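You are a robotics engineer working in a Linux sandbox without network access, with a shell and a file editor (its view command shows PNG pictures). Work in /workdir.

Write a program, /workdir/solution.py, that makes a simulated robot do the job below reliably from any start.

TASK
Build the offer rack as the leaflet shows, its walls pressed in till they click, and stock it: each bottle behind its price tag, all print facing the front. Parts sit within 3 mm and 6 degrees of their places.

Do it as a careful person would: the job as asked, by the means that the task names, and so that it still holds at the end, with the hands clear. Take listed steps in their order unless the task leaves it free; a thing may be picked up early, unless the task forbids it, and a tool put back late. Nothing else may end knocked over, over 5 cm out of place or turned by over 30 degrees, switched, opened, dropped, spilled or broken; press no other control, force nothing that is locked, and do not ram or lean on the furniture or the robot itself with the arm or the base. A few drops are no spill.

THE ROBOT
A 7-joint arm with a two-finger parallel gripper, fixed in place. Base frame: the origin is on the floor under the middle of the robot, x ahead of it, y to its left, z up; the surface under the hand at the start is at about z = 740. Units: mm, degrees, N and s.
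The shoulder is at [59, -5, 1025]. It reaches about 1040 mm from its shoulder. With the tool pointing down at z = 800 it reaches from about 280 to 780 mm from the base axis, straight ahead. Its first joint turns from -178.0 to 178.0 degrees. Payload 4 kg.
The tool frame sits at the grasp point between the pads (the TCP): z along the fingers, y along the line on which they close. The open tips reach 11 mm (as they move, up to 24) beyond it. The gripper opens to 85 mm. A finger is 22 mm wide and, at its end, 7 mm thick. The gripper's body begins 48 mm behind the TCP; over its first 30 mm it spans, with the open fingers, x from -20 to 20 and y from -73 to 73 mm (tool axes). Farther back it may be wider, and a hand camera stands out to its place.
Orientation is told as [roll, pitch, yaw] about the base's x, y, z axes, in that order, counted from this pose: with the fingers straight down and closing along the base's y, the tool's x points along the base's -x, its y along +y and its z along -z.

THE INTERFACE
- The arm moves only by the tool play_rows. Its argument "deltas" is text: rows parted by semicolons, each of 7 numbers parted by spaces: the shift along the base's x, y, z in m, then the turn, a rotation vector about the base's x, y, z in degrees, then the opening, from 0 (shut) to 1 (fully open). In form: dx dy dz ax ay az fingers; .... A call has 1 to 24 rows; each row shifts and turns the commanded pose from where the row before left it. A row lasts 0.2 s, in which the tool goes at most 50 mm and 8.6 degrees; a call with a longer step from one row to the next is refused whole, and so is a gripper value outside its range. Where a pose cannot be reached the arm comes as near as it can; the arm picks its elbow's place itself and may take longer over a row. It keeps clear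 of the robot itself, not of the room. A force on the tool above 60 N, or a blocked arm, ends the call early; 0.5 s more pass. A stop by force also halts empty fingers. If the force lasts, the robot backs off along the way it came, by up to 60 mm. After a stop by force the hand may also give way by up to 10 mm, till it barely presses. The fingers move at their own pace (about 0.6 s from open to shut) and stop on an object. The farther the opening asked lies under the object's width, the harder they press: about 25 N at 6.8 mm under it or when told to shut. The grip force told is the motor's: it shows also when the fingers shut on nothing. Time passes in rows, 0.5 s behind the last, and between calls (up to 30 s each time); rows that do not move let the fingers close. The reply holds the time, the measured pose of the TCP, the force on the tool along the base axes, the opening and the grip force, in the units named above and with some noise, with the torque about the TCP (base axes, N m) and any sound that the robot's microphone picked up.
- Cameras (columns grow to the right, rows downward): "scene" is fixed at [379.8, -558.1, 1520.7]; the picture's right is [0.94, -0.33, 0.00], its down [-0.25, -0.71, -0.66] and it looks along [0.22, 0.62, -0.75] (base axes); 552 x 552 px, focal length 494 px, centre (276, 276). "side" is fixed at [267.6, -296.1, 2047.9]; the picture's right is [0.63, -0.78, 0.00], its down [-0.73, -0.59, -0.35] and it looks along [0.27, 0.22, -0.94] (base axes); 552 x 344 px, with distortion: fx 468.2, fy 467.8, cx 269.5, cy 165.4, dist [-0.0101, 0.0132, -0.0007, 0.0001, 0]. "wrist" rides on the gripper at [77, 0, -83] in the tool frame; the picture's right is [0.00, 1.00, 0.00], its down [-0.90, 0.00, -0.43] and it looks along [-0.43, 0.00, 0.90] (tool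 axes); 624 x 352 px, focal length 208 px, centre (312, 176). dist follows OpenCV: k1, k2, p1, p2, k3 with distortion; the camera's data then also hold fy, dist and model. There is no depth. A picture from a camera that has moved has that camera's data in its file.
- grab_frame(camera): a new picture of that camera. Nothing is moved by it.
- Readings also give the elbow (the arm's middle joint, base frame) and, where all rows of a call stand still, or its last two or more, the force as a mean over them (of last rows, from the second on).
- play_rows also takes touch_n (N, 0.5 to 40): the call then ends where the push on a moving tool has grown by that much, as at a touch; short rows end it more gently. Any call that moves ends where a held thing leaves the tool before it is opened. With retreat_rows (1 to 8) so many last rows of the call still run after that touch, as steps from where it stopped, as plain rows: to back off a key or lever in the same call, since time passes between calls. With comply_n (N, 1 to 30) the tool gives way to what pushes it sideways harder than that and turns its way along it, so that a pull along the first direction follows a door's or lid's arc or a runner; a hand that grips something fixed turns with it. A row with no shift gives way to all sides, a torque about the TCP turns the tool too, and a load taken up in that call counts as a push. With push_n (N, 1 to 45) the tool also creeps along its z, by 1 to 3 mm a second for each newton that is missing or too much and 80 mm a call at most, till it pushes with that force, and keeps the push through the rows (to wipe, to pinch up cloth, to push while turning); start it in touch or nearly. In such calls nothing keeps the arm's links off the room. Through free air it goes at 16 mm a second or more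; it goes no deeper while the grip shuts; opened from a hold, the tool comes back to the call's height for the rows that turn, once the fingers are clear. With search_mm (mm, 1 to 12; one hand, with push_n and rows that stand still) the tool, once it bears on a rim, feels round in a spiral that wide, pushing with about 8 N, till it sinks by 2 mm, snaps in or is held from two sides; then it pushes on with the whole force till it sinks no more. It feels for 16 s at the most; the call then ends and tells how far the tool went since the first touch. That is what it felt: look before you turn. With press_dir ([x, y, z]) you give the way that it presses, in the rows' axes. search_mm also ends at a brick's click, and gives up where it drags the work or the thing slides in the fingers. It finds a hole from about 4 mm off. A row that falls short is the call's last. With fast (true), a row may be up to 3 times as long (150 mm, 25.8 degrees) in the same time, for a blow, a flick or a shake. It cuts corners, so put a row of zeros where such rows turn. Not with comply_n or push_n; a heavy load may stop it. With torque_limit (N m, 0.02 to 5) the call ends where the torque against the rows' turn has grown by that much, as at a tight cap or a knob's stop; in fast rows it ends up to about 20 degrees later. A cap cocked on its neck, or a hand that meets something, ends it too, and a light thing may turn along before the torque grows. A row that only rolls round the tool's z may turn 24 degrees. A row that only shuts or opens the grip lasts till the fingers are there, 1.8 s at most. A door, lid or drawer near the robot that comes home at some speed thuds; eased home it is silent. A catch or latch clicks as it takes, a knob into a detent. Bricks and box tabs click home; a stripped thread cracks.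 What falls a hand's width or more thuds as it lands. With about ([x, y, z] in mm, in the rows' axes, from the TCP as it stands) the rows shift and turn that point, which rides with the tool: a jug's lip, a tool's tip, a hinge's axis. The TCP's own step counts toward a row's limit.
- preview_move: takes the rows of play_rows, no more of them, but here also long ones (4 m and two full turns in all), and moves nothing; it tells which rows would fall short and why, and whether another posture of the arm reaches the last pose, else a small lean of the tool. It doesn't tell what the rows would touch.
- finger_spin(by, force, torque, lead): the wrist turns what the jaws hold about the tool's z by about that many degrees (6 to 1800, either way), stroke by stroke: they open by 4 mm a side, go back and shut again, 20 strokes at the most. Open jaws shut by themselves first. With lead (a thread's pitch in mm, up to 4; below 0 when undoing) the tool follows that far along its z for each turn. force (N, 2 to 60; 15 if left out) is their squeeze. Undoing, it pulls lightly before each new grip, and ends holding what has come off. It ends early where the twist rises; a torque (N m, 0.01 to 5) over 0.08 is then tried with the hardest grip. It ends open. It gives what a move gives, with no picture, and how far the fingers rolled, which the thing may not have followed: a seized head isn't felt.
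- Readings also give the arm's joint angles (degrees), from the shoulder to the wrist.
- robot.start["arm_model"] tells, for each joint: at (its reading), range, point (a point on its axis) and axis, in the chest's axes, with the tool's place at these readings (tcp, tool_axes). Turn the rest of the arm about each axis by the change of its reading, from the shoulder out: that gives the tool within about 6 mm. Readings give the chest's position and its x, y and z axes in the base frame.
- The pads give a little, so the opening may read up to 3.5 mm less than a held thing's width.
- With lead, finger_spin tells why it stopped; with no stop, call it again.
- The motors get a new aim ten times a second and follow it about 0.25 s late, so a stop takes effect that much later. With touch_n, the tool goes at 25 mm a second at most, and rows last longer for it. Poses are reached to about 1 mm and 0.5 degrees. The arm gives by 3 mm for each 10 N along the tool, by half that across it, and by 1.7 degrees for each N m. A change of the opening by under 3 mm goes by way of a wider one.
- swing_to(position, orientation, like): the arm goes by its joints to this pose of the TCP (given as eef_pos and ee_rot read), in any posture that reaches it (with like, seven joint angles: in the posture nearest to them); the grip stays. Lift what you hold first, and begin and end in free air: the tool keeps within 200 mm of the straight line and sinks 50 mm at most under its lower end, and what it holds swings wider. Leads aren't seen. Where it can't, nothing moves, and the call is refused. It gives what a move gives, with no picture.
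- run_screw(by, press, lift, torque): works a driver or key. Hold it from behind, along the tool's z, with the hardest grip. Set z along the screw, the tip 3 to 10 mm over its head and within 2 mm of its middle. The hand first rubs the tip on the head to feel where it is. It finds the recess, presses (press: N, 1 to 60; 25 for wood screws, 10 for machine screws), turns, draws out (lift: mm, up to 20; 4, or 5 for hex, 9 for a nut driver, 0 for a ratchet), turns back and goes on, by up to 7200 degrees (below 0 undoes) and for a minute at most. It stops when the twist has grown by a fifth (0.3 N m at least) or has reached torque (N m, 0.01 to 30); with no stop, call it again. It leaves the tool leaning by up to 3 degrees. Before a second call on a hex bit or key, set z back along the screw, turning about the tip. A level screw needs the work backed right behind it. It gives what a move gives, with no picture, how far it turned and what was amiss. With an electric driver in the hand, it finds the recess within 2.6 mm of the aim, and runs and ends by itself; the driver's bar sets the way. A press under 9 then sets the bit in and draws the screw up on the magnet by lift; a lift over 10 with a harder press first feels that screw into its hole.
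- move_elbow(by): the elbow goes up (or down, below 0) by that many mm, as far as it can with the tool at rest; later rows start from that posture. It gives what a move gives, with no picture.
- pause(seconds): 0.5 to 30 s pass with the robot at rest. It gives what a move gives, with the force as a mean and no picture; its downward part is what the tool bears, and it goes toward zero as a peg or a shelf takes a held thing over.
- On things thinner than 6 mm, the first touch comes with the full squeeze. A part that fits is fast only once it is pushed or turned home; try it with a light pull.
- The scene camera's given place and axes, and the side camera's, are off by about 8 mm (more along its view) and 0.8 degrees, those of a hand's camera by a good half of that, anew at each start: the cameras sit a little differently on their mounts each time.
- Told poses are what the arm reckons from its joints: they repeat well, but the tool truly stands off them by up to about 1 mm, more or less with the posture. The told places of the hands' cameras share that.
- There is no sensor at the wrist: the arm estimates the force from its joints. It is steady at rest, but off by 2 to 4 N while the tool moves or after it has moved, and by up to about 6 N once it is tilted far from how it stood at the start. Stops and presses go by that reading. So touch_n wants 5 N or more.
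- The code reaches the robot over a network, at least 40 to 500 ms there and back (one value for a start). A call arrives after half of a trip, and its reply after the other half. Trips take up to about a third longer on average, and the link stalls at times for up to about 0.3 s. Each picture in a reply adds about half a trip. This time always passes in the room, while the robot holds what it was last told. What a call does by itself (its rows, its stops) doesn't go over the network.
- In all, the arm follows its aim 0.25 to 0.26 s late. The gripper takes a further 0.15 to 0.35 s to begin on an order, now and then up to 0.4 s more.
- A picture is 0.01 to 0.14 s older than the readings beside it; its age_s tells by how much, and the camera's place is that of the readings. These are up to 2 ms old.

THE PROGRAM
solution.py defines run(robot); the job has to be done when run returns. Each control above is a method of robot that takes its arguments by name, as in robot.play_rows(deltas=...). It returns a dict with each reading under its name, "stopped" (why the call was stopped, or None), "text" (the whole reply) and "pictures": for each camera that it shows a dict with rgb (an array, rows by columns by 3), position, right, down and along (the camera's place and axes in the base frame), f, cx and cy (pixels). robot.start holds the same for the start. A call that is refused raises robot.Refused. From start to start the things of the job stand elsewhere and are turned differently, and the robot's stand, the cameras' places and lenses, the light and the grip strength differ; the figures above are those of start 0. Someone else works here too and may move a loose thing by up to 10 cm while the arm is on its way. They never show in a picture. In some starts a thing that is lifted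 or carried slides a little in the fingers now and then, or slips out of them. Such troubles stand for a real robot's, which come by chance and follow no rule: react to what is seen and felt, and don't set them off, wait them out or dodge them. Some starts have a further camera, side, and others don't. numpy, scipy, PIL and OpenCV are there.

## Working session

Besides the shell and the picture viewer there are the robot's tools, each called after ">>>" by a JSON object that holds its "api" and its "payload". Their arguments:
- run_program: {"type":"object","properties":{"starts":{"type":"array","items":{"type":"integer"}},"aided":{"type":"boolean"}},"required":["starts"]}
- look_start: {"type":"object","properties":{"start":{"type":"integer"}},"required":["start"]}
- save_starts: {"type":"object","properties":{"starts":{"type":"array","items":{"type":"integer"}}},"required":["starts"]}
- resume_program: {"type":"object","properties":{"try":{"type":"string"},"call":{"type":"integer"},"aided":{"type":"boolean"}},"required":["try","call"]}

Start 0 reads:
t: 0.0
eef_pos: [439.9, 151.4, 1045.2]
ee_rot: [0.0, 0.1, 0.1]
force: [0.0, 0.0, 0.0]
wrist_torque: [0.0, 0.0, 0.0]
finger_gap: 85.3
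grasp_force: 0.1
joint angles: [-13.3, 20.9, -49.2, 88.7, 16.0, 77.8, 142.7]
elbow: [199.9, -40.8, 1419.9]
chest position: [-0.0, 0.1, 1024.7]
chest axes: [[1.0, 0.0004, 0.0], [-0.0004, 1.0, 0.0], [0.0, 0.0, 1.0]]
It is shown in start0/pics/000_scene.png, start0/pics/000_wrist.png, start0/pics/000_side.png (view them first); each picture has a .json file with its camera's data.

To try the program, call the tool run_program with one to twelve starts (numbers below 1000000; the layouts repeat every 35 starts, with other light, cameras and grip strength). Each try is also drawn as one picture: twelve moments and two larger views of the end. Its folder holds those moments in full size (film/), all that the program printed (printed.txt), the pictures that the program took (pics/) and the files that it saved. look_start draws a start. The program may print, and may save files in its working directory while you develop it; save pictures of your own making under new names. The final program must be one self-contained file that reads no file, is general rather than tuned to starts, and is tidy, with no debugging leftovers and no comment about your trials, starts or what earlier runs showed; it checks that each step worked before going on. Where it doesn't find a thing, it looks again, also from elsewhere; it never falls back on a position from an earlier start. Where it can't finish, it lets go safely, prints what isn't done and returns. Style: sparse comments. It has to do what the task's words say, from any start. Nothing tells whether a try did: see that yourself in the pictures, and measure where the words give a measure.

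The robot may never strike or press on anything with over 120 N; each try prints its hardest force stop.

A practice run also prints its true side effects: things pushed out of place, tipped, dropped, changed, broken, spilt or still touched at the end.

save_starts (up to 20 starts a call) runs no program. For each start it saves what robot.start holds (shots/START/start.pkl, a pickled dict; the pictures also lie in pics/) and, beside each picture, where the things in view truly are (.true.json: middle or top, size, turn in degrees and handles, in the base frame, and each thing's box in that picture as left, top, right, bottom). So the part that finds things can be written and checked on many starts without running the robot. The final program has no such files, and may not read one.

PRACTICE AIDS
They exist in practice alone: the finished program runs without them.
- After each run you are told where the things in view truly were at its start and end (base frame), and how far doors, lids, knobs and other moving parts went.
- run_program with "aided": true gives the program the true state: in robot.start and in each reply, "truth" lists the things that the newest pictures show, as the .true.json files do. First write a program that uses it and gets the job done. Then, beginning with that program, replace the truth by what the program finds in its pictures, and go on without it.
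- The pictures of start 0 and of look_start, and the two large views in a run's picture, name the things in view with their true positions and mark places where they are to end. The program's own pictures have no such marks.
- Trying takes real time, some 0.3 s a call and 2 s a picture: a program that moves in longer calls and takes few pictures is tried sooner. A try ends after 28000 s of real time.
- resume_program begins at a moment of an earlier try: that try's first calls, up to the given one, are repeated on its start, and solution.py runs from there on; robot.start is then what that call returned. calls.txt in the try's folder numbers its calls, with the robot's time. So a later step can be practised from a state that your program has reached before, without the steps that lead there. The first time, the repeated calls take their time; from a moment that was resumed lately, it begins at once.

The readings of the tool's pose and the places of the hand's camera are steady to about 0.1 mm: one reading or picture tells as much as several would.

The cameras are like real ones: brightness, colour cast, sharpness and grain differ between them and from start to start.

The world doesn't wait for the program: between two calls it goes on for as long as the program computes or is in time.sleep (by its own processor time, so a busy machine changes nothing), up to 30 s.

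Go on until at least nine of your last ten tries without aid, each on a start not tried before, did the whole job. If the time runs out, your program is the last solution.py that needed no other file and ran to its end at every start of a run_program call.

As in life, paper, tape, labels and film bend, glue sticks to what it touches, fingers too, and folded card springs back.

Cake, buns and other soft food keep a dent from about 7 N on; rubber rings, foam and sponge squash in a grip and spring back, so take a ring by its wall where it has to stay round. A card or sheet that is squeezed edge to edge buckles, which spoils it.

```bash
cd /workdir; ls -laR . | head -50; cat start0/pics/*.json; nproc; free -g; python3 -V; pip list 2>/dev/null
```

```text
.:
total 16
drwxr-xr-x  4 agent agent 4096 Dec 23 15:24 .
drwxr-xr-x 22 root  root  4096 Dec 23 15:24 ..
drwxr-xr-x  2 agent agent 4096 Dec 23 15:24 pics
drwxr-xr-x  3 agent agent 4096 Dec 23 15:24 start0

./pics:
total 8
drwxr-xr-x 2 agent agent 4096 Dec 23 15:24 .
drwxr-xr-x 4 agent agent 4096 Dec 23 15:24 ..

./start0:
total 12
drwxr-xr-x 3 agent agent 4096 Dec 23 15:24 .
drwxr-xr-x 4 agent agent 4096 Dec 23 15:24 ..
drwxr-xr-x 2 agent agent 4096 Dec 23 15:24 pics

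./start0/pics:
total 1140
drwxr-xr-x 2 agent agent   4096 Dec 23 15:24 .
drwxr-xr-x 3 agent agent   4096 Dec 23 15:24 ..
-rw-r--r-- 1 agent agent    197 Jan  1  1970 000_scene.json
-rw-r--r-- 1 agent agent 500709 Jan  1  1970 000_scene.png
-rw-r--r-- 1 agent agent    274 Jan  1  1970 000_side.json
-rw-r--r-- 1 agent agent 321686 Jan  1  1970 000_side.png
-rw-r--r-- 1 agent agent    193 Jan  1  1970 000_wrist.json
-rw-r--r-- 1 agent agent 316572 Jan  1  1970 000_wrist.png
{"position": [379.8, -558.1, 1520.7], "right": [0.9423, -0.3349, 0.0], "down": [-0.2523, -0.7098, -0.6577], "along": [0.2203, 0.6197, -0.7533], "f": 493.7, "cx": 276.0, "cy": 276.0, "age_s": 0.047}{"position": [267.6, -296.1, 2047.9], "right": [0.6283, -0.778, 0.0], "down": [-0.7298, -0.5894, -0.3464], "along": [0.2695, 0.2176, -0.9381], "f": 468.2, "cx": 269.5, "cy": 165.4, "fy": 467.8, "dist": [-0.0101, 0.0132, -0.0007, 0.0001, 0], "model": "radial", "age_s": 0.05}{"position": [363.5, 152.0, 1128.6], "right": [-0.0024, 1.0, 0.0007], "down": [0.9026, 0.0019, 0.4305], "along": [0.4305, 0.0017, -0.9026], "f": 207.6, "cx": 312.0, "cy": 176.0, "age_s": 0.028}2
               total        used        free      shared  buff/cache   available
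Mem:               3           0           3           0           0           3
Swap:              0           0           0
Python 3.13.15
```

View /workdir/start0/pics/000_scene.png

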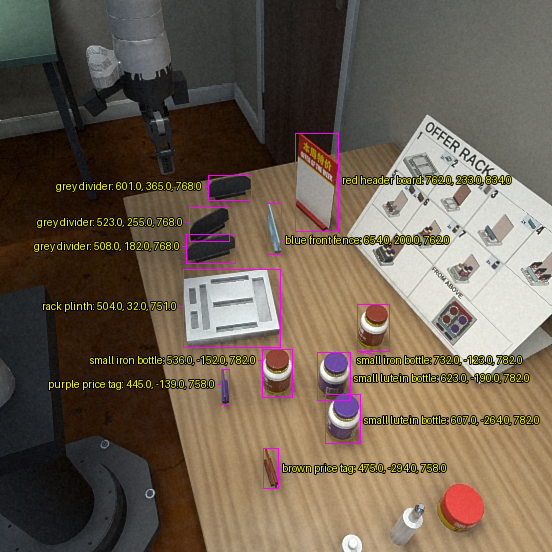

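View /workdir/start0/pics/000_wrist.png

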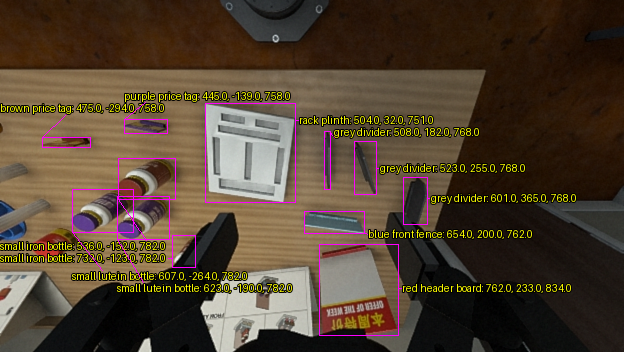

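View /workdir/start0/pics/000_side.png

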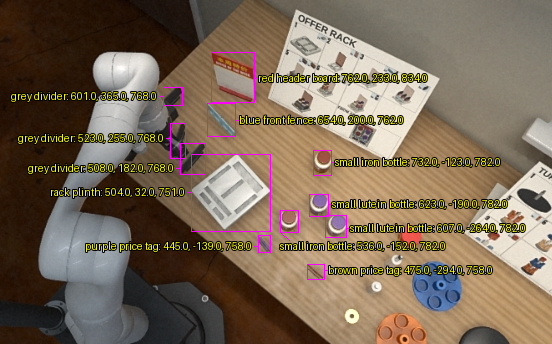

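>>> {"api": "save_starts", "payload": {"starts": [0,1,2,3,4,5,6,7,8,9,10,11,12,13,14,15,16,17,18,19]}}

```text
shots/0: start.pkl, pics/000_scene.true.json, pics/000_wrist.true.json, pics/000_side.true.json
shots/1: start.pkl, pics/000_scene.true.json, pics/000_wrist.true.json, pics/000_side.true.json
shots/2: start.pkl, pics/000_scene.true.json, pics/000_wrist.true.json, pics/000_side.true.json
shots/3: start.pkl, pics/000_scene.true.json, pics/000_wrist.true.json, pics/000_side.true.json
shots/4: start.pkl, pics/000_scene.true.json, pics/000_wrist.true.json, pics/000_side.true.json
shots/5: start.pkl, pics/000_scene.true.json, pics/000_wrist.true.json, pics/000_side.true.json
shots/6: start.pkl, pics/000_scene.true.json, pics/000_wrist.true.json, pics/000_side.true.json
shots/7: start.pkl, pics/000_scene.true.json, pics/000_wrist.true.json, pics/000_side.true.json
shots/8: start.pkl, pics/000_scene.true.json, pics/000_wrist.true.json, pics/000_side.true.json
shots/9: start.pkl, pics/000_scene.true.json, pics/000_wrist.true.json, pics/000_side.true.json
shots/10: start.pkl, pics/000_scene.true.json, pics/000_wrist.true.json, pics/000_side.true.json
shots/11: start.pkl, pics/000_scene.true.json, pics/000_wrist.true.json, pics/000_side.true.json
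shots/12: start.pkl, pics/000_scene.true.json, pics/000_wrist.true.json, pics/000_side.true.json
shots/13: start.pkl, pics/000_scene.true.json, pics/000_wrist.true.json, pics/000_side.true.json
shots/14: start.pkl, pics/000_scene.true.json, pics/000_wrist.true.json, pics/000_side.true.json
shots/15: start.pkl, pics/000_scene.true.json, pics/000_wrist.true.json, pics/000_side.true.json
shots/16: start.pkl, pics/000_scene.true.json, pics/000_wrist.true.json, pics/000_side.true.json
shots/17: start.pkl, pics/000_scene.true.json, pics/000_wrist.true.json, pics/000_side.true.json
shots/18: start.pkl, pics/000_scene.true.json, pics/000_wrist.true.json, pics/000_side.true.json
shots/19: start.pkl, pics/000_scene.true.json, pics/000_wrist.true.json, pics/000_side.true.json
```

>>> {"api": "look_start", "payload": {"start": 1}}

```text
t: 0.0
eef_pos: [460.3, 288.8, 1040.2]
ee_rot: [0.0, 0.0, 0.0]
force: [0.0, 0.0, 0.0]
wrist_torque: [0.0, 0.0, 0.0]
finger_gap: 85.2
grasp_force: 0.1
joint angles: [28.8, 26.5, -11.3, 73.6, 5.1, 80.3, 140.3]
elbow: [226.0, 84.9, 1402.1]
chest position: [0.2, 0.0, 1024.5]
chest axes: [[1.0, 0.0004, 0.0], [-0.0004, 1.0, 0.0], [0.0, 0.0, 1.0]]
pictures: runs/002_start1/pics/000_scene.png, runs/002_start1/pics/000_wrist.png, runs/002_start1/pics/000_side.png
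```

>>> {"api": "save_starts", "payload": {"starts": [20,21,22,23,24,25,26,27,28,29,30,31,32,33,34]}}

```text
shots/20: start.pkl, pics/000_scene.true.json, pics/000_wrist.true.json, pics/000_side.true.json
shots/21: start.pkl, pics/000_scene.true.json, pics/000_wrist.true.json, pics/000_side.true.json
shots/22: start.pkl, pics/000_scene.true.json, pics/000_wrist.true.json, pics/000_side.true.json
shots/23: start.pkl, pics/000_scene.true.json, pics/000_wrist.true.json, pics/000_side.true.json
shots/24: start.pkl, pics/000_scene.true.json, pics/000_wrist.true.json, pics/000_side.true.json
shots/25: start.pkl, pics/000_scene.true.json, pics/000_wrist.true.json, pics/000_side.true.json
shots/26: start.pkl, pics/000_scene.true.json, pics/000_wrist.true.json, pics/000_side.true.json
shots/27: start.pkl, pics/000_scene.true.json, pics/000_wrist.true.json, pics/000_side.true.json
shots/28: start.pkl, pics/000_scene.true.json, pics/000_wrist.true.json, pics/000_side.true.json
shots/29: start.pkl, pics/000_scene.true.json, pics/000_wrist.true.json, pics/000_side.true.json
shots/30: start.pkl, pics/000_scene.true.json, pics/000_wrist.true.json, pics/000_side.true.json
shots/31: start.pkl, pics/000_scene.true.json, pics/000_wrist.true.json, pics/000_side.true.json
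shots/32: start.pkl, pics/000_scene.true.json, pics/000_wrist.true.json, pics/000_side.true.json
shots/33: start.pkl, pics/000_scene.true.json, pics/000_wrist.true.json, pics/000_side.true.json
shots/34: start.pkl, pics/000_scene.true.json, pics/000_wrist.true.json, pics/000_side.true.json
```

```bash
cd /workdir; ls -R shots/0 runs; cat shots/0/pics/000_scene.true.json; python3 -c "
import pickle
s=pickle.load(open('shots/0/start.pkl','rb'))
for k,v in s.items():
    if k=='pictures':
        for c,p in v.items(): print(c,{a:(b if a!='rgb' else b.shape) for a,b in p.items()})
    else: print(k,v)
"; python3 -c "
import numpy,scipy,cv2,PIL;print(numpy.__version__,scipy.__version__,cv2.__version__,PIL.__version__)"; which gcc cc g++ clang; fc-list | head; python3 -c "help('modules')" 2>/dev/null | tail -70
```

```text
runs:
002_start1

runs/002_start1:
pics

runs/002_start1/pics:
000_scene.json
000_scene.png
000_side.json
000_side.png
000_wrist.json
000_wrist.png

shots/0:
pics
start.pkl

shots/0/pics:
000_scene.json
000_scene.png
000_scene.true.json
000_side.json
000_side.png
000_side.true.json
000_wrist.json
000_wrist.png
000_wrist.true.json
{"time_s": 0.0, "things": [{"name": "rack plinth", "centre": [504.0, 32.0, 751.0], "size": [152.0, 172.0, 22.0], "yaw": -100.0, "tilt": 0, "foot_top_z": [740.0, 762.0], "box": [183, 269, 280, 347]}, {"name": "brown price tag", "centre": [475.0, -294.0, 758.0], "size": [54.0, 12.0, 36.0], "yaw": -92.0, "tilt": 0, "foot_top_z": [740.0, 776.0], "box": [263, 448, 278, 488]}, {"name": "small iron bottle", "centre": [536.0, -152.0, 782.0], "size": [49.0, 49.0, 85.0], "yaw": -85.0, "tilt": 0, "foot_top_z": [740.0, 825.0], "box": [262, 349, 292, 397]}, {"name": "small iron bottle", "centre": [732.0, -123.0, 782.0], "size": [49.0, 49.0, 85.0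], "yaw": -99.0, "tilt": 0, "foot_top_z": [740.0, 825.0], "box": [357, 304, 389, 351]}, {"name": "purple price tag", "centre": [445.0, -139.0, 758.0], "size": [54.0, 12.0, 36.0], "yaw": -102.0, "tilt": 0, "foot_top_z": [740.0, 776.0], "box": [221, 369, 229, 404]}, {"name": "small lutein bottle", "centre": [607.0, -264.0, 782.0], "size": [49.0, 49.0, 85.0], "yaw": -117.0, "tilt": 0, "foot_top_z": [740.0, 825.0], "box": [325, 394, 360, 443]}, {"name": "small lutein bottle", "centre": [623.0, -190.0, 782.0], "size": [49.0, 49.0, 85.0], "yaw": 179.0, "tilt": 0, "foot_top_z": [740.0, 825.0], "box": [317, 352, 350, 400]}, {"name": "grey divider", "centre": [508.0, 182.0, 768.0], "size": [12.0, 105.0, 56.0], "yaw": -88.0, "tilt": 0, "foot_top_z": [740.0, 796.0], "box": [186, 234, 235, 263]}, {"name": "grey divider", "centre": [523.0, 255.0, 768.0], "size": [12.0, 105.0, 56.0], "yaw": -67.0, "tilt": 0, "foot_top_z": [740.0, 796.0], "box": [189, 207, 229, 241]}, {"name": "grey divider", "centre": [601.0, 365.0, 768.0], "size": [12.0, 105.0, 56.0], "yaw": -91.0, "tilt": 0, "foot_top_z": [740.0, 796.0], "box": [208, 175, 251, 200]}, {"name": "blue front fence", "centre": [654.0, 200.0, 762.0], "size": [128.0, 12.0, 44.0], "yaw": -99.0, "tilt": 0, "foot_top_z": [740.0, 784.0], "box": [267, 203, 281, 254]}, {"name": "red header board", "centre": [762.0, 233.0, 834.0], "size": [128.0, 22.0, 188.0], "yaw": -75.0, "tilt": 0, "foot_top_z": [740.0, 928.0], "box": [295, 133, 338, 231]}]}stopped None
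text t: 0.0
eef_pos: [439.9, 151.4, 1045.2]
ee_rot: [0.0, 0.1, 0.1]
force: [0.0, 0.0, 0.0]
wrist_torque: [0.0, 0.0, 0.0]
finger_gap: 85.3
grasp_force: 0.1
joint angles: [-13.3, 20.9, -49.2, 88.7, 16.0, 77.8, 142.7]
elbow: [199.9, -40.8, 1419.9]
chest position: [-0.0, 0.1, 1024.7]
chest axes: [[1.0, 0.0004, 0.0], [-0.0004, 1.0, 0.0], [0.0, 0.0, 1.0]]
t 0.0
eef_pos [439.9, 151.4, 1045.2]
ee_rot [0.0, 0.1, 0.1]
force [0.0, 0.0, 0.0]
wrist_torque [0.0, 0.0, 0.0]
finger_gap 85.3
grasp_force 0.1
joint angles [-13.3, 20.9, -49.2, 88.7, 16.0, 77.8, 142.7]
elbow [199.9, -40.8, 1419.9]
chest position [-0.0, 0.1, 1024.7]
chest axes [[1.0, 0.0004, 0.0], [-0.0004, 1.0, 0.0], [0.0, 0.0, 1.0]]
scene {'position': array([ 379.8, -558.1, 1520.7]), 'right': array([ 0.9423, -0.3349,  0.    ]), 'down': array([-0.2523, -0.7098, -0.6577]), 'along': array([ 0.2203,  0.6197, -0.7533]), 'f': 493.7, 'cx': 276.0, 'cy': 276.0, 'age_s': 0.047, 'rgb': (552, 552, 3)}
wrist {'position': array([ 363.5,  152. , 1128.6]), 'right': array([-2.4e-03,  1.0e+00,  7.0e-04]), 'down': array([0.9026, 0.0019, 0.4305]), 'along': array([ 0.4305,  0.0017, -0.9026]), 'f': 207.6, 'cx': 312.0, 'cy': 176.0, 'age_s': 0.028, 'rgb': (352, 624, 3)}
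side {'position': array([ 267.6, -296.1, 2047.9]), 'right': array([ 0.6283, -0.778 ,  0.    ]), 'down': array([-0.7298, -0.5894, -0.3464]), 'along': array([ 0.2695,  0.2176, -0.9381]), 'f': 468.2, 'cx': 269.5, 'cy': 165.4, 'fy': 467.8, 'dist': array([-0.0101,  0.0132, -0.0007,  0.0001,  0.    ]), 'model': 'radial', 'age_s': 0.05, 'rgb': (344, 552, 3)}
arm_model {'at': [-13.33, 20.88, -49.22, 88.69, 15.99, 77.83, 142.7], 'range': [[-175.0, 175.0], [-126.0, 126.0], [-175.0, 175.0], [2.0, 145.0], [-175.0, 175.0], [-117.0, 117.0], [-175.0, 175.0]], 'point': [[60.0, 0.0, -128.4], [58.8, -5.2, 0.0], [130.2, -28.7, 196.6], [199.8, -40.9, 394.9], [358.1, 88.0, 352.5], [440.2, 151.0, 330.1], [440.0, 151.2, 162.6]], 'axis': [[0.0, 0.0, 1.0], [0.2306, 0.973, 0.0], [-0.3468, 0.0822, -0.9343], [-0.5377, 0.7988, 0.2699], [-0.7762, -0.594, 0.2115], [-0.6076, 0.7942, 0.0007], [0.0009, -0.0002, 1.0]], 'slides': [False, False, False, False, False, False, False], 'tcp': [439.9, 151.2, 20.6], 'tool_axes': [[-1.0, -0.0021, 0.0009], [-0.0021, 1.0, 0.0002], [-0.0009, 0.0002, -1.0]]}
2.3.5 1.16.1 4.12.0 12.3.0
_blake2             _testclinic_limited gettext             shlex
_bz2                _testexternalinspection glfw                shutil
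_codecs             _testimportmultiple glob                signal
_codecs_cn          _testinternalcapi   graphlib            site
_codecs_hk          _testlimitedcapi    grp                 smtplib
_codecs_iso2022     _testmultiphase     gzip                socket
_codecs_jp          _testsinglephase    hashlib             socketserver
_codecs_kr          _thread             heapq               sqlite3
_codecs_tw          _threading_local    hmac                sre_compile
_collections        _tokenize           html                sre_constants
_collections_abc    _tracemalloc        http                sre_parse
_colorize           _typing             idlelib             ssl
_compat_pickle      _uuid               imaplib             stat
_compression        _warnings           importlib           statistics
_contextvars        _weakref            importlib_resources string
_csv                _weakrefset         inspect             stringprep
_ctypes             _xxtestfuzz         io                  struct
_ctypes_test        _zoneinfo           ipaddress           subprocess
_curses             abc                 itertools           symtable
_curses_panel       absl                json                sys
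_datetime           antigravity         keyword             sysconfig
_dbm                argparse            linecache           syslog
_decimal            array               locale              tabnanny
_elementtree        ast                 logging             tarfile
_functools          asyncio             lzma                tempfile
_gdbm               atexit              mailbox             termios
_hashlib            base64              marshal             test
_heapq              bdb                 math                textwrap
_imp                binascii            mimetypes           this
_interpchannels     bisect              mmap                threading
_interpqueues       builtins            modulefinder        time
_interpreters       bz2                 mujoco              timeit
_io                 cProfile            multiprocessing     tkinter
_ios_support        calendar            netrc               token
_json               cmath               ntpath              tokenize
_locale             cmd                 nturl2path          tomllib
_lsprof             code                numbers             trace
_lzma               codecs              numpy               traceback
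_markupbase         codeop              opcode              tracemalloc
_md5                collections         operator            tty
_multibytecodec     colorsys            optparse            turtle
_multiprocessing    compileall          os                  turtledemo
_opcode             concurrent          pathlib             types
_opcode_metadata    configparser        pdb                 typing
_operator           contextlib          pickle              typing_extensions
_osx_support        contextvars         pickletools         unicodedata
_pickle             copy                pkgutil             unittest
_posixshmem         copyreg             platform            urllib
_posixsubprocess    csv                 plistlib            uuid
_py_abc             ctypes              poplib              venv
_pydatetime         curses              posix               warnings
_pydecimal          cv2                 posixpath           wave
_pyio               dataclasses         pprint              weakref
_pylong             datetime            profile             webbrowser
_pyrepl             dbm                 pstats              wsgiref
_queue              decimal             pty                 xml
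_random             difflib             pwd                 xmlrpc
_sha1               dis                 py_compile          xxlimited
_sha2               doctest             pyclbr              xxlimited_35
_sha3               email               pydoc               xxsubtype
_signal             encodings           pydoc_data          zipapp
_sitebuiltins       ensurepip           pyexpat             zipfile
_socket             enum                queue               zipimport
_sqlite3            errno               quopri              zipp
_sre                etils               random              zlib
_ssl                faulthandler        re                  zoneinfo

Enter any module name to get more help.  Or, type "modules spam" to search
for modules whose name or summary contain the string "spam".
which: no gcc in (/usr/local/sbin:/usr/local/bin:/usr/sbin:/usr/bin:/sbin:/bin)
which: no cc in (/usr/local/sbin:/usr/local/bin:/usr/sbin:/usr/bin:/sbin:/bin)
which: no g++ in (/usr/local/sbin:/usr/local/bin:/usr/sbin:/usr/bin:/sbin:/bin)
which: no clang in (/usr/local/sbin:/usr/local/bin:/usr/sbin:/usr/bin:/sbin:/bin)
bash: fc-list: command not found
```

View /workdir/runs/002_start1/pics/000_scene.png

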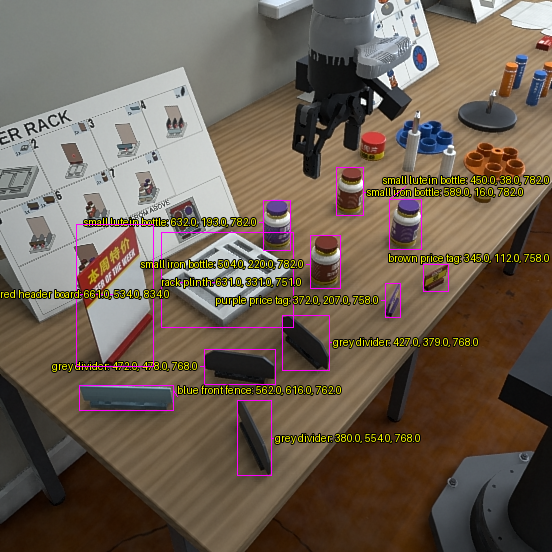

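```bash
cd /workdir; cat > lib_dev.py <<'E'
import pickle, json, glob, numpy as np, cv2
def start(i): return pickle.load(open(f'/workdir/shots/{i}/start.pkl','rb'))
def truth(i):
    out={}
    for f in glob.glob(f'/workdir/shots/{i}/pics/*.true.json'):
        for t in json.load(open(f))['things']:
            out[(t['name'],tuple(t['centre']))]=t
    return sorted(out.values(), key=lambda t:t['name'])
E
python3 -c "
from lib_dev import *
for i in range(35):
    s=start(i)
    print('==',i,s['eef_pos'],s['ee_rot'],{c:(p['rgb'].shape[:2],p['f'],p['position'].round().tolist(),'dist' in p) for c,p in s['pictures'].items()})
    if i<6:
      for t in truth(i): print('   ',t['name'],t['centre'],t['size'],t['yaw'],[ (k,t[k]) for k in t if k not in ('name','centre','size','yaw','box','foot_top_z')])
from collections import Counter
print(Counter((t['name'],tuple(t['size'])) for i in range(35) for t in truth(i)))
"
```

```text
== 0 [439.9, 151.4, 1045.2] [0.0, 0.1, 0.1] {'scene': ((552, 552), 493.7, [380.0, -558.0, 1521.0], False), 'wrist': ((352, 624), 207.6, [364.0, 152.0, 1129.0], False), 'side': ((344, 552), 468.2, [268.0, -296.0, 2048.0], True)}
    blue front fence [654.0, 200.0, 762.0] [128.0, 12.0, 44.0] -99.0 [('tilt', 0)]
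    brown price tag [475.0, -294.0, 758.0] [54.0, 12.0, 36.0] -92.0 [('tilt', 0)]
    grey divider [508.0, 182.0, 768.0] [12.0, 105.0, 56.0] -88.0 [('tilt', 0)]
    grey divider [523.0, 255.0, 768.0] [12.0, 105.0, 56.0] -67.0 [('tilt', 0)]
    grey divider [601.0, 365.0, 768.0] [12.0, 105.0, 56.0] -91.0 [('tilt', 0)]
    purple price tag [445.0, -139.0, 758.0] [54.0, 12.0, 36.0] -102.0 [('tilt', 0)]
    rack plinth [504.0, 32.0, 751.0] [152.0, 172.0, 22.0] -100.0 [('tilt', 0)]
    red header board [762.0, 233.0, 834.0] [128.0, 22.0, 188.0] -75.0 [('tilt', 0)]
    small iron bottle [536.0, -152.0, 782.0] [49.0, 49.0, 85.0] -85.0 [('tilt', 0)]
    small iron bottle [732.0, -123.0, 782.0] [49.0, 49.0, 85.0] -99.0 [('tilt', 0)]
    small lutein bottle [607.0, -264.0, 782.0] [49.0, 49.0, 85.0] -117.0 [('tilt', 0)]
    small lutein bottle [623.0, -190.0, 782.0] [49.0, 49.0, 85.0] 179.0 [('tilt', 0)]
== 1 [460.3, 288.8, 1040.2] [0.0, 0.0, 0.0] {'scene': ((552, 552), 606.1, [79.0, 895.0, 1460.0], False), 'wrist': ((352, 624), 207.6, [384.0, 288.0, 1123.0], False), 'side': ((344, 552), 423.2, [157.0, 668.0, 2058.0], True)}
    blue front fence [562.0, 616.0, 762.0] [128.0, 12.0, 44.0] 37.0 [('tilt', 0)]
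    brown price tag [345.0, 112.0, 758.0] [54.0, 12.0, 36.0] -106.0 [('tilt', 0)]
    grey divider [427.0, 379.0, 768.0] [12.0, 105.0, 56.0] -102.0 [('tilt', 0)]
    grey divider [472.0, 478.0, 768.0] [12.0, 105.0, 56.0] -61.0 [('tilt', 0)]
    grey divider [380.0, 554.0, 768.0] [12.0, 105.0, 56.0] -117.0 [('tilt', 0)]
    purple price tag [372.0, 207.0, 758.0] [54.0, 12.0, 36.0] -77.0 [('tilt', 0)]
    rack plinth [631.0, 331.0, 751.0] [152.0, 172.0, 22.0] -3.0 [('tilt', 0)]
    red header board [661.0, 534.0, 834.0] [128.0, 22.0, 188.0] -76.0 [('tilt', 0)]
    small iron bottle [504.0, 220.0, 782.0] [49.0, 49.0, 85.0] -89.0 [('tilt', 0)]
    small iron bottle [589.0, 16.0, 782.0] [49.0, 49.0, 85.0] 135.0 [('tilt', 0)]
    small lutein bottle [450.0, 38.0, 782.0] [49.0, 49.0, 85.0] 123.0 [('tilt', 0)]
    small lutein bottle [632.0, 193.0, 782.0] [49.0, 49.0, 85.0] -88.0 [('tilt', 0)]
== 2 [306.0, 295.7, 1001.2] [0.0, 0.1, -0.2] {'scene': ((552, 552), 510.0, [155.0, -281.0, 1334.0], False), 'wrist': ((352, 624), 207.6, [228.0, 296.0, 1085.0], False), 'side': ((344, 552), 359.1, [560.0, 282.0, 1758.0], True)}
    blue front fence [467.0, 661.0, 762.0] [128.0, 12.0, 44.0] 15.0 [('tilt', 0)]
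    brown price tag [382.0, 154.0, 758.0] [54.0, 12.0, 36.0] -86.0 [('tilt', 0)]
    grey divider [481.0, 509.0, 768.0] [12.0, 105.0, 56.0] -80.0 [('tilt', 0)]
    grey divider [508.0, 553.0, 768.0] [12.0, 105.0, 56.0] -97.0 [('tilt', 0)]
    grey divider [477.0, 604.0, 768.0] [12.0, 105.0, 56.0] -83.0 [('tilt', 0)]
    purple price tag [455.0, 169.0, 758.0] [54.0, 12.0, 36.0] -61.0 [('tilt', 0)]
    rack plinth [537.0, 331.0, 751.0] [152.0, 172.0, 22.0] 78.0 [('tilt', 0)]
    red header board [660.0, 543.0, 834.0] [128.0, 22.0, 188.0] -63.0 [('tilt', 0)]
    small iron bottle [519.0, 184.0, 782.0] [49.0, 49.0, 85.0] -10.0 [('tilt', 0)]
    small iron bottle [634.0, 57.0, 782.0] [49.0, 49.0, 85.0] -96.0 [('tilt', 0)]
    small lutein bottle [505.0, 89.0, 782.0] [49.0, 49.0, 85.0] 47.0 [('tilt', 0)]
    small lutein bottle [627.0, 177.0, 782.0] [49.0, 49.0, 85.0] -88.0 [('tilt', 0)]
== 3 [480.4, 253.5, 1050.7] [0.0, 0.0, 0.1] {'scene': ((552, 552), 628.7, [146.0, -411.0, 1341.0], False), 'wrist': ((352, 624), 207.6, [404.0, 252.0, 1134.0], False), 'side': ((344, 552), 468.2, [821.0, 228.0, 2103.0], True)}
    blue front fence [634.0, 492.0, 762.0] [128.0, 12.0, 44.0] -53.0 [('tilt', 0)]
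    brown price tag [436.0, -60.0, 758.0] [54.0, 12.0, 36.0] -92.0 [('tilt', 0)]
    grey divider [526.0, 385.0, 768.0] [12.0, 105.0, 56.0] -72.0 [('tilt', 0)]
    grey divider [516.0, 449.0, 768.0] [12.0, 105.0, 56.0] -107.0 [('tilt', 0)]
    grey divider [509.0, 540.0, 768.0] [12.0, 105.0, 56.0] -57.0 [('tilt', 0)]
    purple price tag [412.0, 179.0, 758.0] [54.0, 12.0, 36.0] -69.0 [('tilt', 0)]
    rack plinth [567.0, 252.0, 751.0] [152.0, 172.0, 22.0] 6.0 [('tilt', 0)]
    red header board [734.0, 361.0, 834.0] [128.0, 22.0, 188.0] -87.0 [('tilt', 0)]
    small iron bottle [509.0, 106.0, 782.0] [49.0, 49.0, 85.0] -43.0 [('tilt', 0)]
    small iron bottle [750.0, 2.0, 782.0] [49.0, 49.0, 85.0] -107.0 [('tilt', 0)]
    small lutein bottle [638.0, -64.0, 782.0] [49.0, 49.0, 85.0] -150.0 [('tilt', 0)]
    small lutein bottle [544.0, 18.0, 782.0] [49.0, 49.0, 85.0] -71.0 [('tilt', 0)]
== 4 [335.5, 364.2, 1005.6] [0.1, -0.1, 0.0] {'scene': ((552, 552), 758.3, [38.0, 1264.0, 1530.0], False), 'wrist': ((352, 624), 207.6, [259.0, 364.0, 1089.0], False), 'side': ((344, 552), 452.5, [159.0, 475.0, 2076.0], True)}
    blue front fence [576.0, 466.0, 762.0] [128.0, 12.0, 44.0] -16.0 [('tilt', 0)]
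    brown price tag [419.0, 17.0, 758.0] [54.0, 12.0, 36.0] -85.0 [('tilt', 0)]
    grey divider [398.0, 451.0, 768.0] [12.0, 105.0, 56.0] -111.0 [('tilt', 0)]
    grey divider [399.0, 557.0, 768.0] [12.0, 105.0, 56.0] -87.0 [('tilt', 0)]
    grey divider [436.0, 626.0, 768.0] [12.0, 105.0, 56.0] -67.0 [('tilt', 0)]
    purple price tag [395.0, 234.0, 758.0] [54.0, 12.0, 36.0] -140.0 [('tilt', 0)]
    rack plinth [577.0, 318.0, 751.0] [152.0, 172.0, 22.0] 110.0 [('tilt', 0)]
    red header board [540.0, 590.0, 834.0] [128.0, 22.0, 188.0] -67.0 [('tilt', 0)]
    small iron bottle [461.0, 163.0, 782.0] [49.0, 49.0, 85.0] -95.0 [('tilt', 0)]
    small iron bottle [688.0, 158.0, 782.0] [49.0, 49.0, 85.0] -113.0 [('tilt', 0)]
    small lutein bottle [475.0, 87.0, 782.0] [49.0, 49.0, 85.0] 16.0 [('tilt', 0)]
    small lutein bottle [583.0, 106.0, 782.0] [49.0, 49.0, 85.0] -129.0 [('tilt', 0)]
== 5 [425.5, -172.9, 1065.0] [0.1, 0.1, 0.1] {'scene': ((552, 552), 537.3, [313.0, 638.0, 1604.0], False), 'wrist': ((352, 624), 207.6, [348.0, -173.0, 1148.0], False), 'side': ((344, 552), 331.2, [514.0, -28.0, 1771.0], True)}
    blue front fence [320.0, 242.0, 762.0] [128.0, 12.0, 44.0] 115.0 [('tilt', 0)]
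    brass bearing [344.0, -340.0, 745.0] [36.0, 36.0, 10.0] 90.0 [('tilt', 0)]
    brown price tag [309.0, -153.0, 758.0] [54.0, 12.0, 36.0] -178.0 [('tilt', 0)]
    grey divider [453.0, 267.0, 768.0] [12.0, 105.0, 56.0] -105.0 [('tilt', 0)]
    grey divider [419.0, 348.0, 768.0] [12.0, 105.0, 56.0] -78.0 [('tilt', 0)]
    grey divider [371.0, 406.0, 768.0] [12.0, 105.0, 56.0] -75.0 [('tilt', 0)]
    long post [519.0, -340.0, 809.0] [25.0, 25.0, 139.0] -90.0 [('tilt', 0)]
    purple price tag [336.0, -14.0, 758.0] [54.0, 12.0, 36.0] -59.0 [('tilt', 0)]
    rack plinth [486.0, 134.0, 751.0] [152.0, 172.0, 22.0] 102.0 [('tilt', 0)]
    red header board [593.0, 347.0, 834.0] [128.0, 22.0, 188.0] -125.0 [('tilt', 0)]
    round offer sign [614.0, -340.0, 762.0] [54.0, 54.0, 44.0] -90.0 [('tilt', 0)]
    short post [434.0, -340.0, 784.0] [25.0, 25.0, 89.0] -90.0 [('tilt', 0)]
    small iron bottle [419.0, -28.0, 782.0] [49.0, 49.0, 85.0] -44.0 [('tilt', 0)]
    small iron bottle [560.0, -161.0, 782.0] [49.0, 49.0, 85.0] -140.0 [('tilt', 0)]
    small lutein bottle [460.0, -133.0, 782.0] [49.0, 49.0, 85.0] -97.0 [('tilt', 0)]
    small lutein bottle [612.0, -39.0, 782.0] [49.0, 49.0, 85.0] -57.0 [('tilt', 0)]
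== 6 [208.6, 409.7, 1052.9] [0.0, -0.1, 0.0] {'scene': ((552, 552), 650.1, [69.0, 815.0, 1394.0], False), 'wrist': ((352, 624), 207.6, [132.0, 409.0, 1136.0], False), 'side': ((344, 552), 454.3, [320.0, 228.0, 1746.0], True)}
== 7 [441.2, 319.5, 1001.0] [0.1, 0.0, 0.0] {'scene': ((552, 552), 507.3, [308.0, -322.0, 1506.0], False), 'wrist': ((352, 624), 207.6, [365.0, 320.0, 1084.0], False), 'side': ((344, 552), 272.3, [442.0, 388.0, 1794.0], True)}
== 8 [296.8, 351.3, 1029.7] [0.1, 0.0, 0.0] {'scene': ((552, 552), 540.2, [209.0, 1064.0, 1356.0], False), 'wrist': ((352, 624), 207.6, [221.0, 352.0, 1113.0], False), 'side': ((344, 552), 299.0, [496.0, 296.0, 1763.0], True)}
== 9 [417.3, 159.0, 1092.8] [0.0, 0.0, 0.0] {'scene': ((552, 552), 527.0, [228.0, -399.0, 1441.0], False), 'wrist': ((352, 624), 207.6, [341.0, 159.0, 1176.0], False), 'side': ((344, 552), 298.0, [384.0, 518.0, 1730.0], True)}
== 10 [290.9, 356.2, 1082.4] [0.0, 0.0, 0.1] {'scene': ((552, 552), 565.9, [310.0, 758.0, 1540.0], False), 'wrist': ((352, 624), 207.6, [213.0, 357.0, 1166.0], False), 'side': ((344, 552), 468.2, [244.0, -12.0, 2062.0], True)}
== 11 [531.6, -112.1, 1006.4] [0.0, 0.0, 0.0] {'scene': ((552, 552), 758.3, [108.0, 1643.0, 1759.0], False), 'wrist': ((352, 624), 207.6, [455.0, -113.0, 1090.0], False), 'side': ((344, 552), 280.9, [246.0, 288.0, 1807.0], True)}
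== 12 [539.9, 50.2, 1017.1] [0.0, -0.1, 0.0] {'scene': ((552, 552), 638.0, [49.0, 825.0, 1445.0], False), 'wrist': ((352, 624), 207.6, [463.0, 51.0, 1100.0], False), 'side': ((344, 552), 439.8, [211.0, 258.0, 1769.0], True)}
== 13 [421.4, 126.2, 1002.2] [0.0, -0.1, 0.0] {'scene': ((552, 552), 538.9, [262.0, 856.0, 1479.0], False), 'wrist': ((352, 624), 207.6, [344.0, 126.0, 1085.0], False), 'side': ((344, 552), 437.9, [217.0, 277.0, 1737.0], True)}
== 14 [357.2, 291.2, 1093.0] [0.0, -0.2, -0.1] {'scene': ((552, 552), 758.3, [-221.0, -785.0, 1986.0], False), 'wrist': ((352, 624), 207.6, [281.0, 292.0, 1176.0], False), 'side': ((344, 552), 391.3, [592.0, 162.0, 1759.0], True)}
== 15 [543.4, 1.9, 997.7] [0.0, 0.0, 0.0] {'scene': ((552, 552), 576.9, [293.0, 906.0, 1443.0], False), 'wrist': ((352, 624), 207.6, [466.0, 1.0, 1081.0], False), 'side': ((344, 552), 422.0, [301.0, 205.0, 1729.0], True)}
== 16 [283.2, 411.9, 1048.7] [0.1, -0.1, 0.1] {'scene': ((552, 552), 514.0, [530.0, -394.0, 1586.0], False), 'wrist': ((352, 624), 207.6, [207.0, 412.0, 1132.0], False), 'side': ((344, 552), 418.8, [306.0, 142.0, 1761.0], True)}
== 17 [329.3, 291.4, 1053.8] [0.0, 0.0, 0.0] {'scene': ((552, 552), 501.7, [350.0, -305.0, 1620.0], False), 'wrist': ((352, 624), 207.6, [252.0, 292.0, 1137.0], False), 'side': ((344, 552), 333.5, [697.0, 169.0, 1750.0], True)}
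== 18 [496.6, 220.7, 997.6] [0.0, 0.0, 0.0] {'scene': ((552, 552), 758.3, [182.0, 1064.0, 1690.0], False), 'wrist': ((352, 624), 207.6, [419.0, 220.0, 1081.0], False), 'side': ((344, 552), 387.5, [793.0, 441.0, 1730.0], True)}
== 19 [450.8, 303.9, 1049.8] [0.1, -0.1, 0.0] {'scene': ((552, 552), 758.3, [-1.0, -607.0, 1564.0], False), 'wrist': ((352, 624), 207.6, [374.0, 304.0, 1133.0], False), 'side': ((344, 552), 314.2, [455.0, 89.0, 1755.0], True)}
== 20 [162.4, 410.2, 1084.2] [0.0, 0.0, 0.0] {'scene': ((552, 552), 483.2, [405.0, 860.0, 1615.0], False), 'wrist': ((352, 624), 207.6, [85.0, 410.0, 1167.0], False), 'side': ((344, 552), 340.3, [384.0, 267.0, 1797.0], True)}
== 21 [445.9, 298.6, 1006.7] [0.0, 0.0, 0.0] {'scene': ((552, 552), 681.7, [212.0, -213.0, 1602.0], False), 'wrist': ((352, 624), 207.6, [368.0, 298.0, 1090.0], False), 'side': ((344, 552), 297.5, [604.0, 237.0, 1790.0], True)}
== 22 [463.4, -166.7, 1068.4] [0.0, -0.1, 0.6] {'scene': ((552, 552), 628.1, [93.0, 823.0, 1342.0], False), 'wrist': ((352, 624), 207.6, [385.0, -167.0, 1152.0], False), 'side': ((344, 552), 468.2, [249.0, 120.0, 1753.0], True)}
== 23 [517.7, -170.3, 999.2] [0.0, 0.0, 0.1] {'scene': ((552, 552), 628.3, [158.0, 863.0, 1344.0], False), 'wrist': ((352, 624), 207.6, [441.0, -171.0, 1082.0], False), 'side': ((344, 552), 333.7, [232.0, 209.0, 1783.0], True)}
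== 24 [531.0, -98.5, 1044.1] [-0.1, -0.1, 0.1] {'scene': ((552, 552), 530.7, [132.0, 720.0, 1617.0], False), 'wrist': ((352, 624), 207.6, [454.0, -99.0, 1128.0], False), 'side': ((344, 552), 391.0, [369.0, 211.0, 1830.0], True)}
== 25 [260.3, 379.1, 1010.0] [0.0, 0.0, 0.0] {'scene': ((552, 552), 758.3, [86.0, -354.0, 1901.0], False), 'wrist': ((352, 624), 207.6, [184.0, 378.0, 1093.0], False), 'side': ((344, 552), 383.5, [331.0, 272.0, 1785.0], True)}
== 26 [286.2, 351.6, 1002.3] [0.0, 0.0, 0.0] {'scene': ((552, 552), 586.1, [398.0, -357.0, 1449.0], False), 'wrist': ((352, 624), 207.6, [208.0, 352.0, 1086.0], False), 'side': ((344, 552), 368.2, [350.0, 246.0, 1762.0], True)}
== 27 [543.0, 23.1, 993.3] [0.0, 0.0, 0.0] {'scene': ((552, 552), 758.3, [-56.0, 877.0, 1751.0], False), 'wrist': ((352, 624), 207.6, [465.0, 24.0, 1076.0], False), 'side': ((344, 552), 387.4, [348.0, 291.0, 1731.0], True)}
== 28 [457.4, 115.9, 1004.4] [0.2, -0.1, -0.1] {'scene': ((552, 552), 591.7, [359.0, 738.0, 1519.0], False), 'wrist': ((352, 624), 207.6, [380.0, 115.0, 1087.0], False), 'side': ((344, 552), 398.0, [399.0, 112.0, 1724.0], True)}
== 29 [323.7, 301.2, 1068.5] [0.0, 0.0, 0.0] {'scene': ((552, 552), 758.3, [74.0, 1282.0, 2138.0], False), 'wrist': ((352, 624), 207.6, [247.0, 302.0, 1152.0], False), 'side': ((344, 552), 288.0, [318.0, 502.0, 1755.0], True)}
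== 30 [241.9, 395.2, 1030.0] [0.0, 0.0, 0.0] {'scene': ((552, 552), 548.4, [295.0, 689.0, 1573.0], False), 'wrist': ((352, 624), 207.6, [165.0, 396.0, 1113.0], False), 'side': ((344, 552), 365.2, [425.0, 115.0, 1737.0], True)}
== 31 [434.6, -149.4, 1082.8] [0.0, 0.0, 0.0] {'scene': ((552, 552), 539.3, [207.0, 641.0, 1567.0], False), 'wrist': ((352, 624), 207.6, [358.0, -150.0, 1166.0], False), 'side': ((344, 552), 468.2, [45.0, 180.0, 2023.0], True)}
== 32 [440.1, 318.1, 1041.7] [0.0, 0.1, 0.0] {'scene': ((552, 552), 601.8, [395.0, -403.0, 1432.0], False), 'wrist': ((352, 624), 207.6, [364.0, 319.0, 1125.0], False), 'side': ((344, 552), 434.9, [357.0, 270.0, 1762.0], True)}
== 33 [420.4, 55.6, 1068.3] [-0.1, -0.1, 0.0] {'scene': ((552, 552), 550.0, [96.0, 682.0, 1556.0], False), 'wrist': ((352, 624), 207.6, [344.0, 56.0, 1151.0], False), 'side': ((344, 552), 468.2, [119.0, 383.0, 2074.0], True)}
== 34 [416.7, 96.5, 1096.0] [0.0, 0.0, 0.0] {'scene': ((552, 552), 607.6, [113.0, 780.0, 1522.0], False), 'wrist': ((352, 624), 207.6, [340.0, 98.0, 1179.0], False), 'side': ((344, 552), 381.6, [352.0, 250.0, 1789.0], True)}
Counter({('grey divider', (12.0, 105.0, 56.0)): 105, ('small iron bottle', (49.0, 49.0, 85.0)): 70, ('small lutein bottle', (49.0, 49.0, 85.0)): 70, ('blue front fence', (128.0, 12.0, 44.0)): 35, ('brown price tag', (54.0, 12.0, 36.0)): 35, ('purple price tag', (54.0, 12.0, 36.0)): 35, ('rack plinth', (152.0, 172.0, 22.0)): 35, ('red header board', (128.0, 22.0, 188.0)): 35, ('short post', (25.0, 25.0, 89.0)): 13, ('long post', (25.0, 25.0, 139.0)): 12, ('brass bearing', (36.0, 36.0, 10.0)): 10, ('round offer sign', (54.0, 54.0, 44.0)): 9, ('leaflet', (420.0, 193.0, 265.0)): 3})
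```

```bash
cd /workdir; python3 -c "
from lib_dev import *
for k in range(0,35,12):
    ims=[start(i)['pictures']['scene']['rgb'] for i in range(k,min(k+12,35))]
    while len(ims)<12: ims.append(ims[0]*0)
    ims=[cv2.putText(im.copy(),str(k+j),(5,30),0,1,(255,255,0),2) for j,im in enumerate(ims)]
    m=np.vstack([np.hstack(ims[r*4:r*4+4]) for r in range(3)])
    cv2.imwrite(f'/tmp/m{k}.png',m[...,::-1])
for i in range(35):
    for t in truth(i):
        if t['name'] in('leaflet',): print(i,t)
for i in range(35):
    T=truth(i)
    p=[t for t in T if t['name']=='rack plinth'][0]
    ts=[t for t in T if any(w in t['name'] for w in('divider','bottle','tag','fence','header'))]
    r=[np.hypot(*t['centre'][:2]) for t in ts]
    print(i,p['centre'],p['yaw'],p['foot_top_z'],'r',round(min(r)),round(max(r)),'hdr',[(t['centre'][:2],t['yaw']) for t in T if 'header' in t['name']],'fence',[t['yaw'] for t in T if 'fence' in t['name']],'tags',[t['yaw'] for t in T if 'tag' in t['name']],'div',[t['yaw'] for t in T if 'div' in t['name']])
"
```

```text
13 {'name': 'leaflet', 'centre': [786.0, 153.0, 873.0], 'size': [420.0, 193.0, 265.0], 'yaw': -99.0, 'tilt': 0, 'foot_top_z': [740.0, 1005.0], 'box': [0, 80, 231, 336]}
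18 {'name': 'leaflet', 'centre': [911.0, 288.0, 873.0], 'size': [420.0, 193.0, 265.0], 'yaw': -93.0, 'tilt': 0, 'foot_top_z': [740.0, 1005.0], 'box': [0, 100, 245, 376]}
27 {'name': 'leaflet', 'centre': [729.0, 105.0, 873.0], 'size': [420.0, 193.0, 265.0], 'yaw': -93.0, 'tilt': 0, 'foot_top_z': [740.0, 1005.0], 'box': [63, 38, 296, 300]}
0 [504.0, 32.0, 751.0] -100.0 [740.0, 762.0] r 466 797 hdr [([762.0, 233.0], -75.0)] fence [-99.0] tags [-92.0, -102.0] div [-88.0, -67.0, -91.0]
1 [631.0, 331.0, 751.0] -3.0 [740.0, 762.0] r 363 850 hdr [([661.0, 534.0], -76.0)] fence [37.0] tags [-106.0, -77.0] div [-102.0, -61.0, -117.0]
2 [537.0, 331.0, 751.0] 78.0 [740.0, 762.0] r 412 855 hdr [([660.0, 543.0], -63.0)] fence [15.0] tags [-86.0, -61.0] div [-80.0, -97.0, -83.0]
3 [567.0, 252.0, 751.0] 6.0 [740.0, 762.0] r 440 818 hdr [([734.0, 361.0], -87.0)] fence [-53.0] tags [-92.0, -69.0] div [-72.0, -107.0, -57.0]
4 [577.0, 318.0, 751.0] 110.0 [740.0, 762.0] r 419 800 hdr [([540.0, 590.0], -67.0)] fence [-16.0] tags [-85.0, -140.0] div [-111.0, -87.0, -67.0]
5 [486.0, 134.0, 751.0] 102.0 [740.0, 762.0] r 336 687 hdr [([593.0, 347.0], -125.0)] fence [115.0] tags [-178.0, -59.0] div [-105.0, -78.0, -75.0]
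6 [635.0, 285.0, 751.0] -129.0 [740.0, 762.0] r 485 857 hdr [([664.0, 478.0], -60.0)] fence [159.0] tags [-88.0, -119.0] div [-84.0, -61.0, -90.0]
7 [629.0, 279.0, 751.0] 144.0 [740.0, 762.0] r 396 924 hdr [([659.0, 526.0], -82.0)] fence [-9.0] tags [-102.0, -74.0] div [-110.0, -111.0, -113.0]
8 [431.0, 316.0, 751.0] 16.0 [740.0, 762.0] r 338 795 hdr [([503.0, 615.0], -96.0)] fence [-11.0] tags [-81.0, 174.0] div [-84.0, -72.0, -89.0]
9 [590.0, 250.0, 751.0] -2.0 [740.0, 762.0] r 417 813 hdr [([726.0, 367.0], -76.0)] fence [90.0] tags [-123.0, 93.0] div [-103.0, -96.0, -81.0]
10 [647.0, 194.0, 751.0] 166.0 [740.0, 762.0] r 483 815 hdr [([632.0, 386.0], -81.0)] fence [-123.0] tags [-99.0, -73.0] div [-80.0, -87.0, -85.0]
11 [463.0, 233.0, 751.0] -120.0 [740.0, 762.0] r 348 729 hdr [([553.0, 474.0], -110.0)] fence [-91.0] tags [-91.0, -80.0] div [-103.0, -79.0, -86.0]
12 [553.0, 242.0, 751.0] -51.0 [740.0, 762.0] r 375 784 hdr [([651.0, 436.0], -114.0)] fence [-84.0] tags [12.0, -90.0] div [-103.0, -104.0, -104.0]
13 [516.0, 256.0, 751.0] -119.0 [740.0, 762.0] r 330 748 hdr [([562.0, 493.0], -59.0)] fence [56.0] tags [174.0, -81.0] div [-102.0, -77.0, -88.0]
14 [579.0, 206.0, 751.0] -10.0 [740.0, 762.0] r 341 746 hdr [([594.0, 452.0], -96.0)] fence [68.0] tags [-81.0, -107.0] div [-94.0, -80.0, -100.0]
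15 [586.0, 305.0, 751.0] 10.0 [740.0, 762.0] r 484 929 hdr [([824.0, 429.0], -100.0)] fence [117.0] tags [-115.0, -70.0] div [-106.0, -93.0, -116.0]
16 [739.0, 227.0, 751.0] -101.0 [740.0, 762.0] r 461 826 hdr [([705.0, 431.0], -71.0)] fence [-92.0] tags [-64.0, 101.0] div [-87.0, -88.0, -114.0]
17 [406.0, 161.0, 751.0] 105.0 [740.0, 762.0] r 335 690 hdr [([627.0, 288.0], -57.0)] fence [-91.0] tags [46.0, -76.0] div [-87.0, -94.0, -75.0]
18 [642.0, 239.0, 751.0] -122.0 [740.0, 762.0] r 490 855 hdr [([696.0, 454.0], -62.0)] fence [78.0] tags [-81.0, 133.0] div [-82.0, -72.0, -97.0]
19 [712.0, 218.0, 751.0] -168.0 [740.0, 762.0] r 494 897 hdr [([771.0, 459.0], -123.0)] fence [87.0] tags [-106.0, -44.0] div [-79.0, -94.0, -64.0]
20 [663.0, 322.0, 751.0] -83.0 [740.0, 762.0] r 436 876 hdr [([694.0, 534.0], -119.0)] fence [82.0] tags [-100.0, -110.0] div [-64.0, -80.0, -100.0]
21 [497.0, 223.0, 751.0] -13.0 [740.0, 762.0] r 422 794 hdr [([705.0, 366.0], -97.0)] fence [91.0] tags [-104.0, -88.0] div [-81.0, -94.0, -113.0]
22 [561.0, 197.0, 751.0] 177.0 [740.0, 762.0] r 419 836 hdr [([740.0, 390.0], -95.0)] fence [91.0] tags [-13.0, -116.0] div [-114.0, -99.0, -100.0]
23 [549.0, 171.0, 751.0] 87.0 [740.0, 762.0] r 302 674 hdr [([575.0, 351.0], -107.0)] fence [-78.0] tags [-104.0, -89.0] div [-108.0, -82.0, -98.0]
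24 [559.0, 349.0, 751.0] 21.0 [740.0, 762.0] r 480 952 hdr [([727.0, 500.0], -70.0)] fence [174.0] tags [-61.0, -84.0] div [-93.0, -91.0, -92.0]
25 [561.0, 254.0, 751.0] -120.0 [740.0, 762.0] r 379 811 hdr [([664.0, 454.0], -69.0)] fence [-84.0] tags [53.0, -61.0] div [-88.0, -75.0, -67.0]
26 [611.0, 315.0, 751.0] -72.0 [740.0, 762.0] r 354 831 hdr [([600.0, 575.0], -108.0)] fence [113.0] tags [-88.0, -59.0] div [-76.0, -76.0, -57.0]
27 [396.0, 179.0, 751.0] -30.0 [740.0, 762.0] r 315 727 hdr [([598.0, 414.0], -72.0)] fence [-90.0] tags [-66.0, 88.0] div [-79.0, -80.0, -123.0]
28 [692.0, 228.0, 751.0] 179.0 [740.0, 762.0] r 456 902 hdr [([835.0, 341.0], -98.0)] fence [-76.0] tags [-63.0, -95.0] div [-68.0, -81.0, -61.0]
29 [597.0, 269.0, 751.0] 73.0 [740.0, 762.0] r 394 808 hdr [([625.0, 512.0], -95.0)] fence [-145.0] tags [-119.0, -102.0] div [-70.0, -103.0, -114.0]
30 [601.0, 245.0, 751.0] 109.0 [740.0, 762.0] r 416 847 hdr [([633.0, 504.0], -92.0)] fence [-116.0] tags [-102.0, -90.0] div [-75.0, -99.0, -115.0]
31 [489.0, 193.0, 751.0] 105.0 [740.0, 762.0] r 303 750 hdr [([594.0, 458.0], -91.0)] fence [-87.0] tags [-60.0, -114.0] div [-82.0, -86.0, -107.0]
32 [582.0, 264.0, 751.0] 180.0 [740.0, 762.0] r 427 832 hdr [([662.0, 504.0], -106.0)] fence [94.0] tags [-79.0, 42.0] div [-106.0, -111.0, -85.0]
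33 [413.0, 231.0, 751.0] -88.0 [740.0, 762.0] r 374 716 hdr [([588.0, 409.0], -105.0)] fence [49.0] tags [-105.0, -99.0] div [-98.0, -96.0, -98.0]
34 [546.0, 297.0, 751.0] -37.0 [740.0, 762.0] r 343 814 hdr [([617.0, 527.0], -95.0)] fence [93.0] tags [-104.0, -22.0] div [-79.0, -106.0, -108.0]
```

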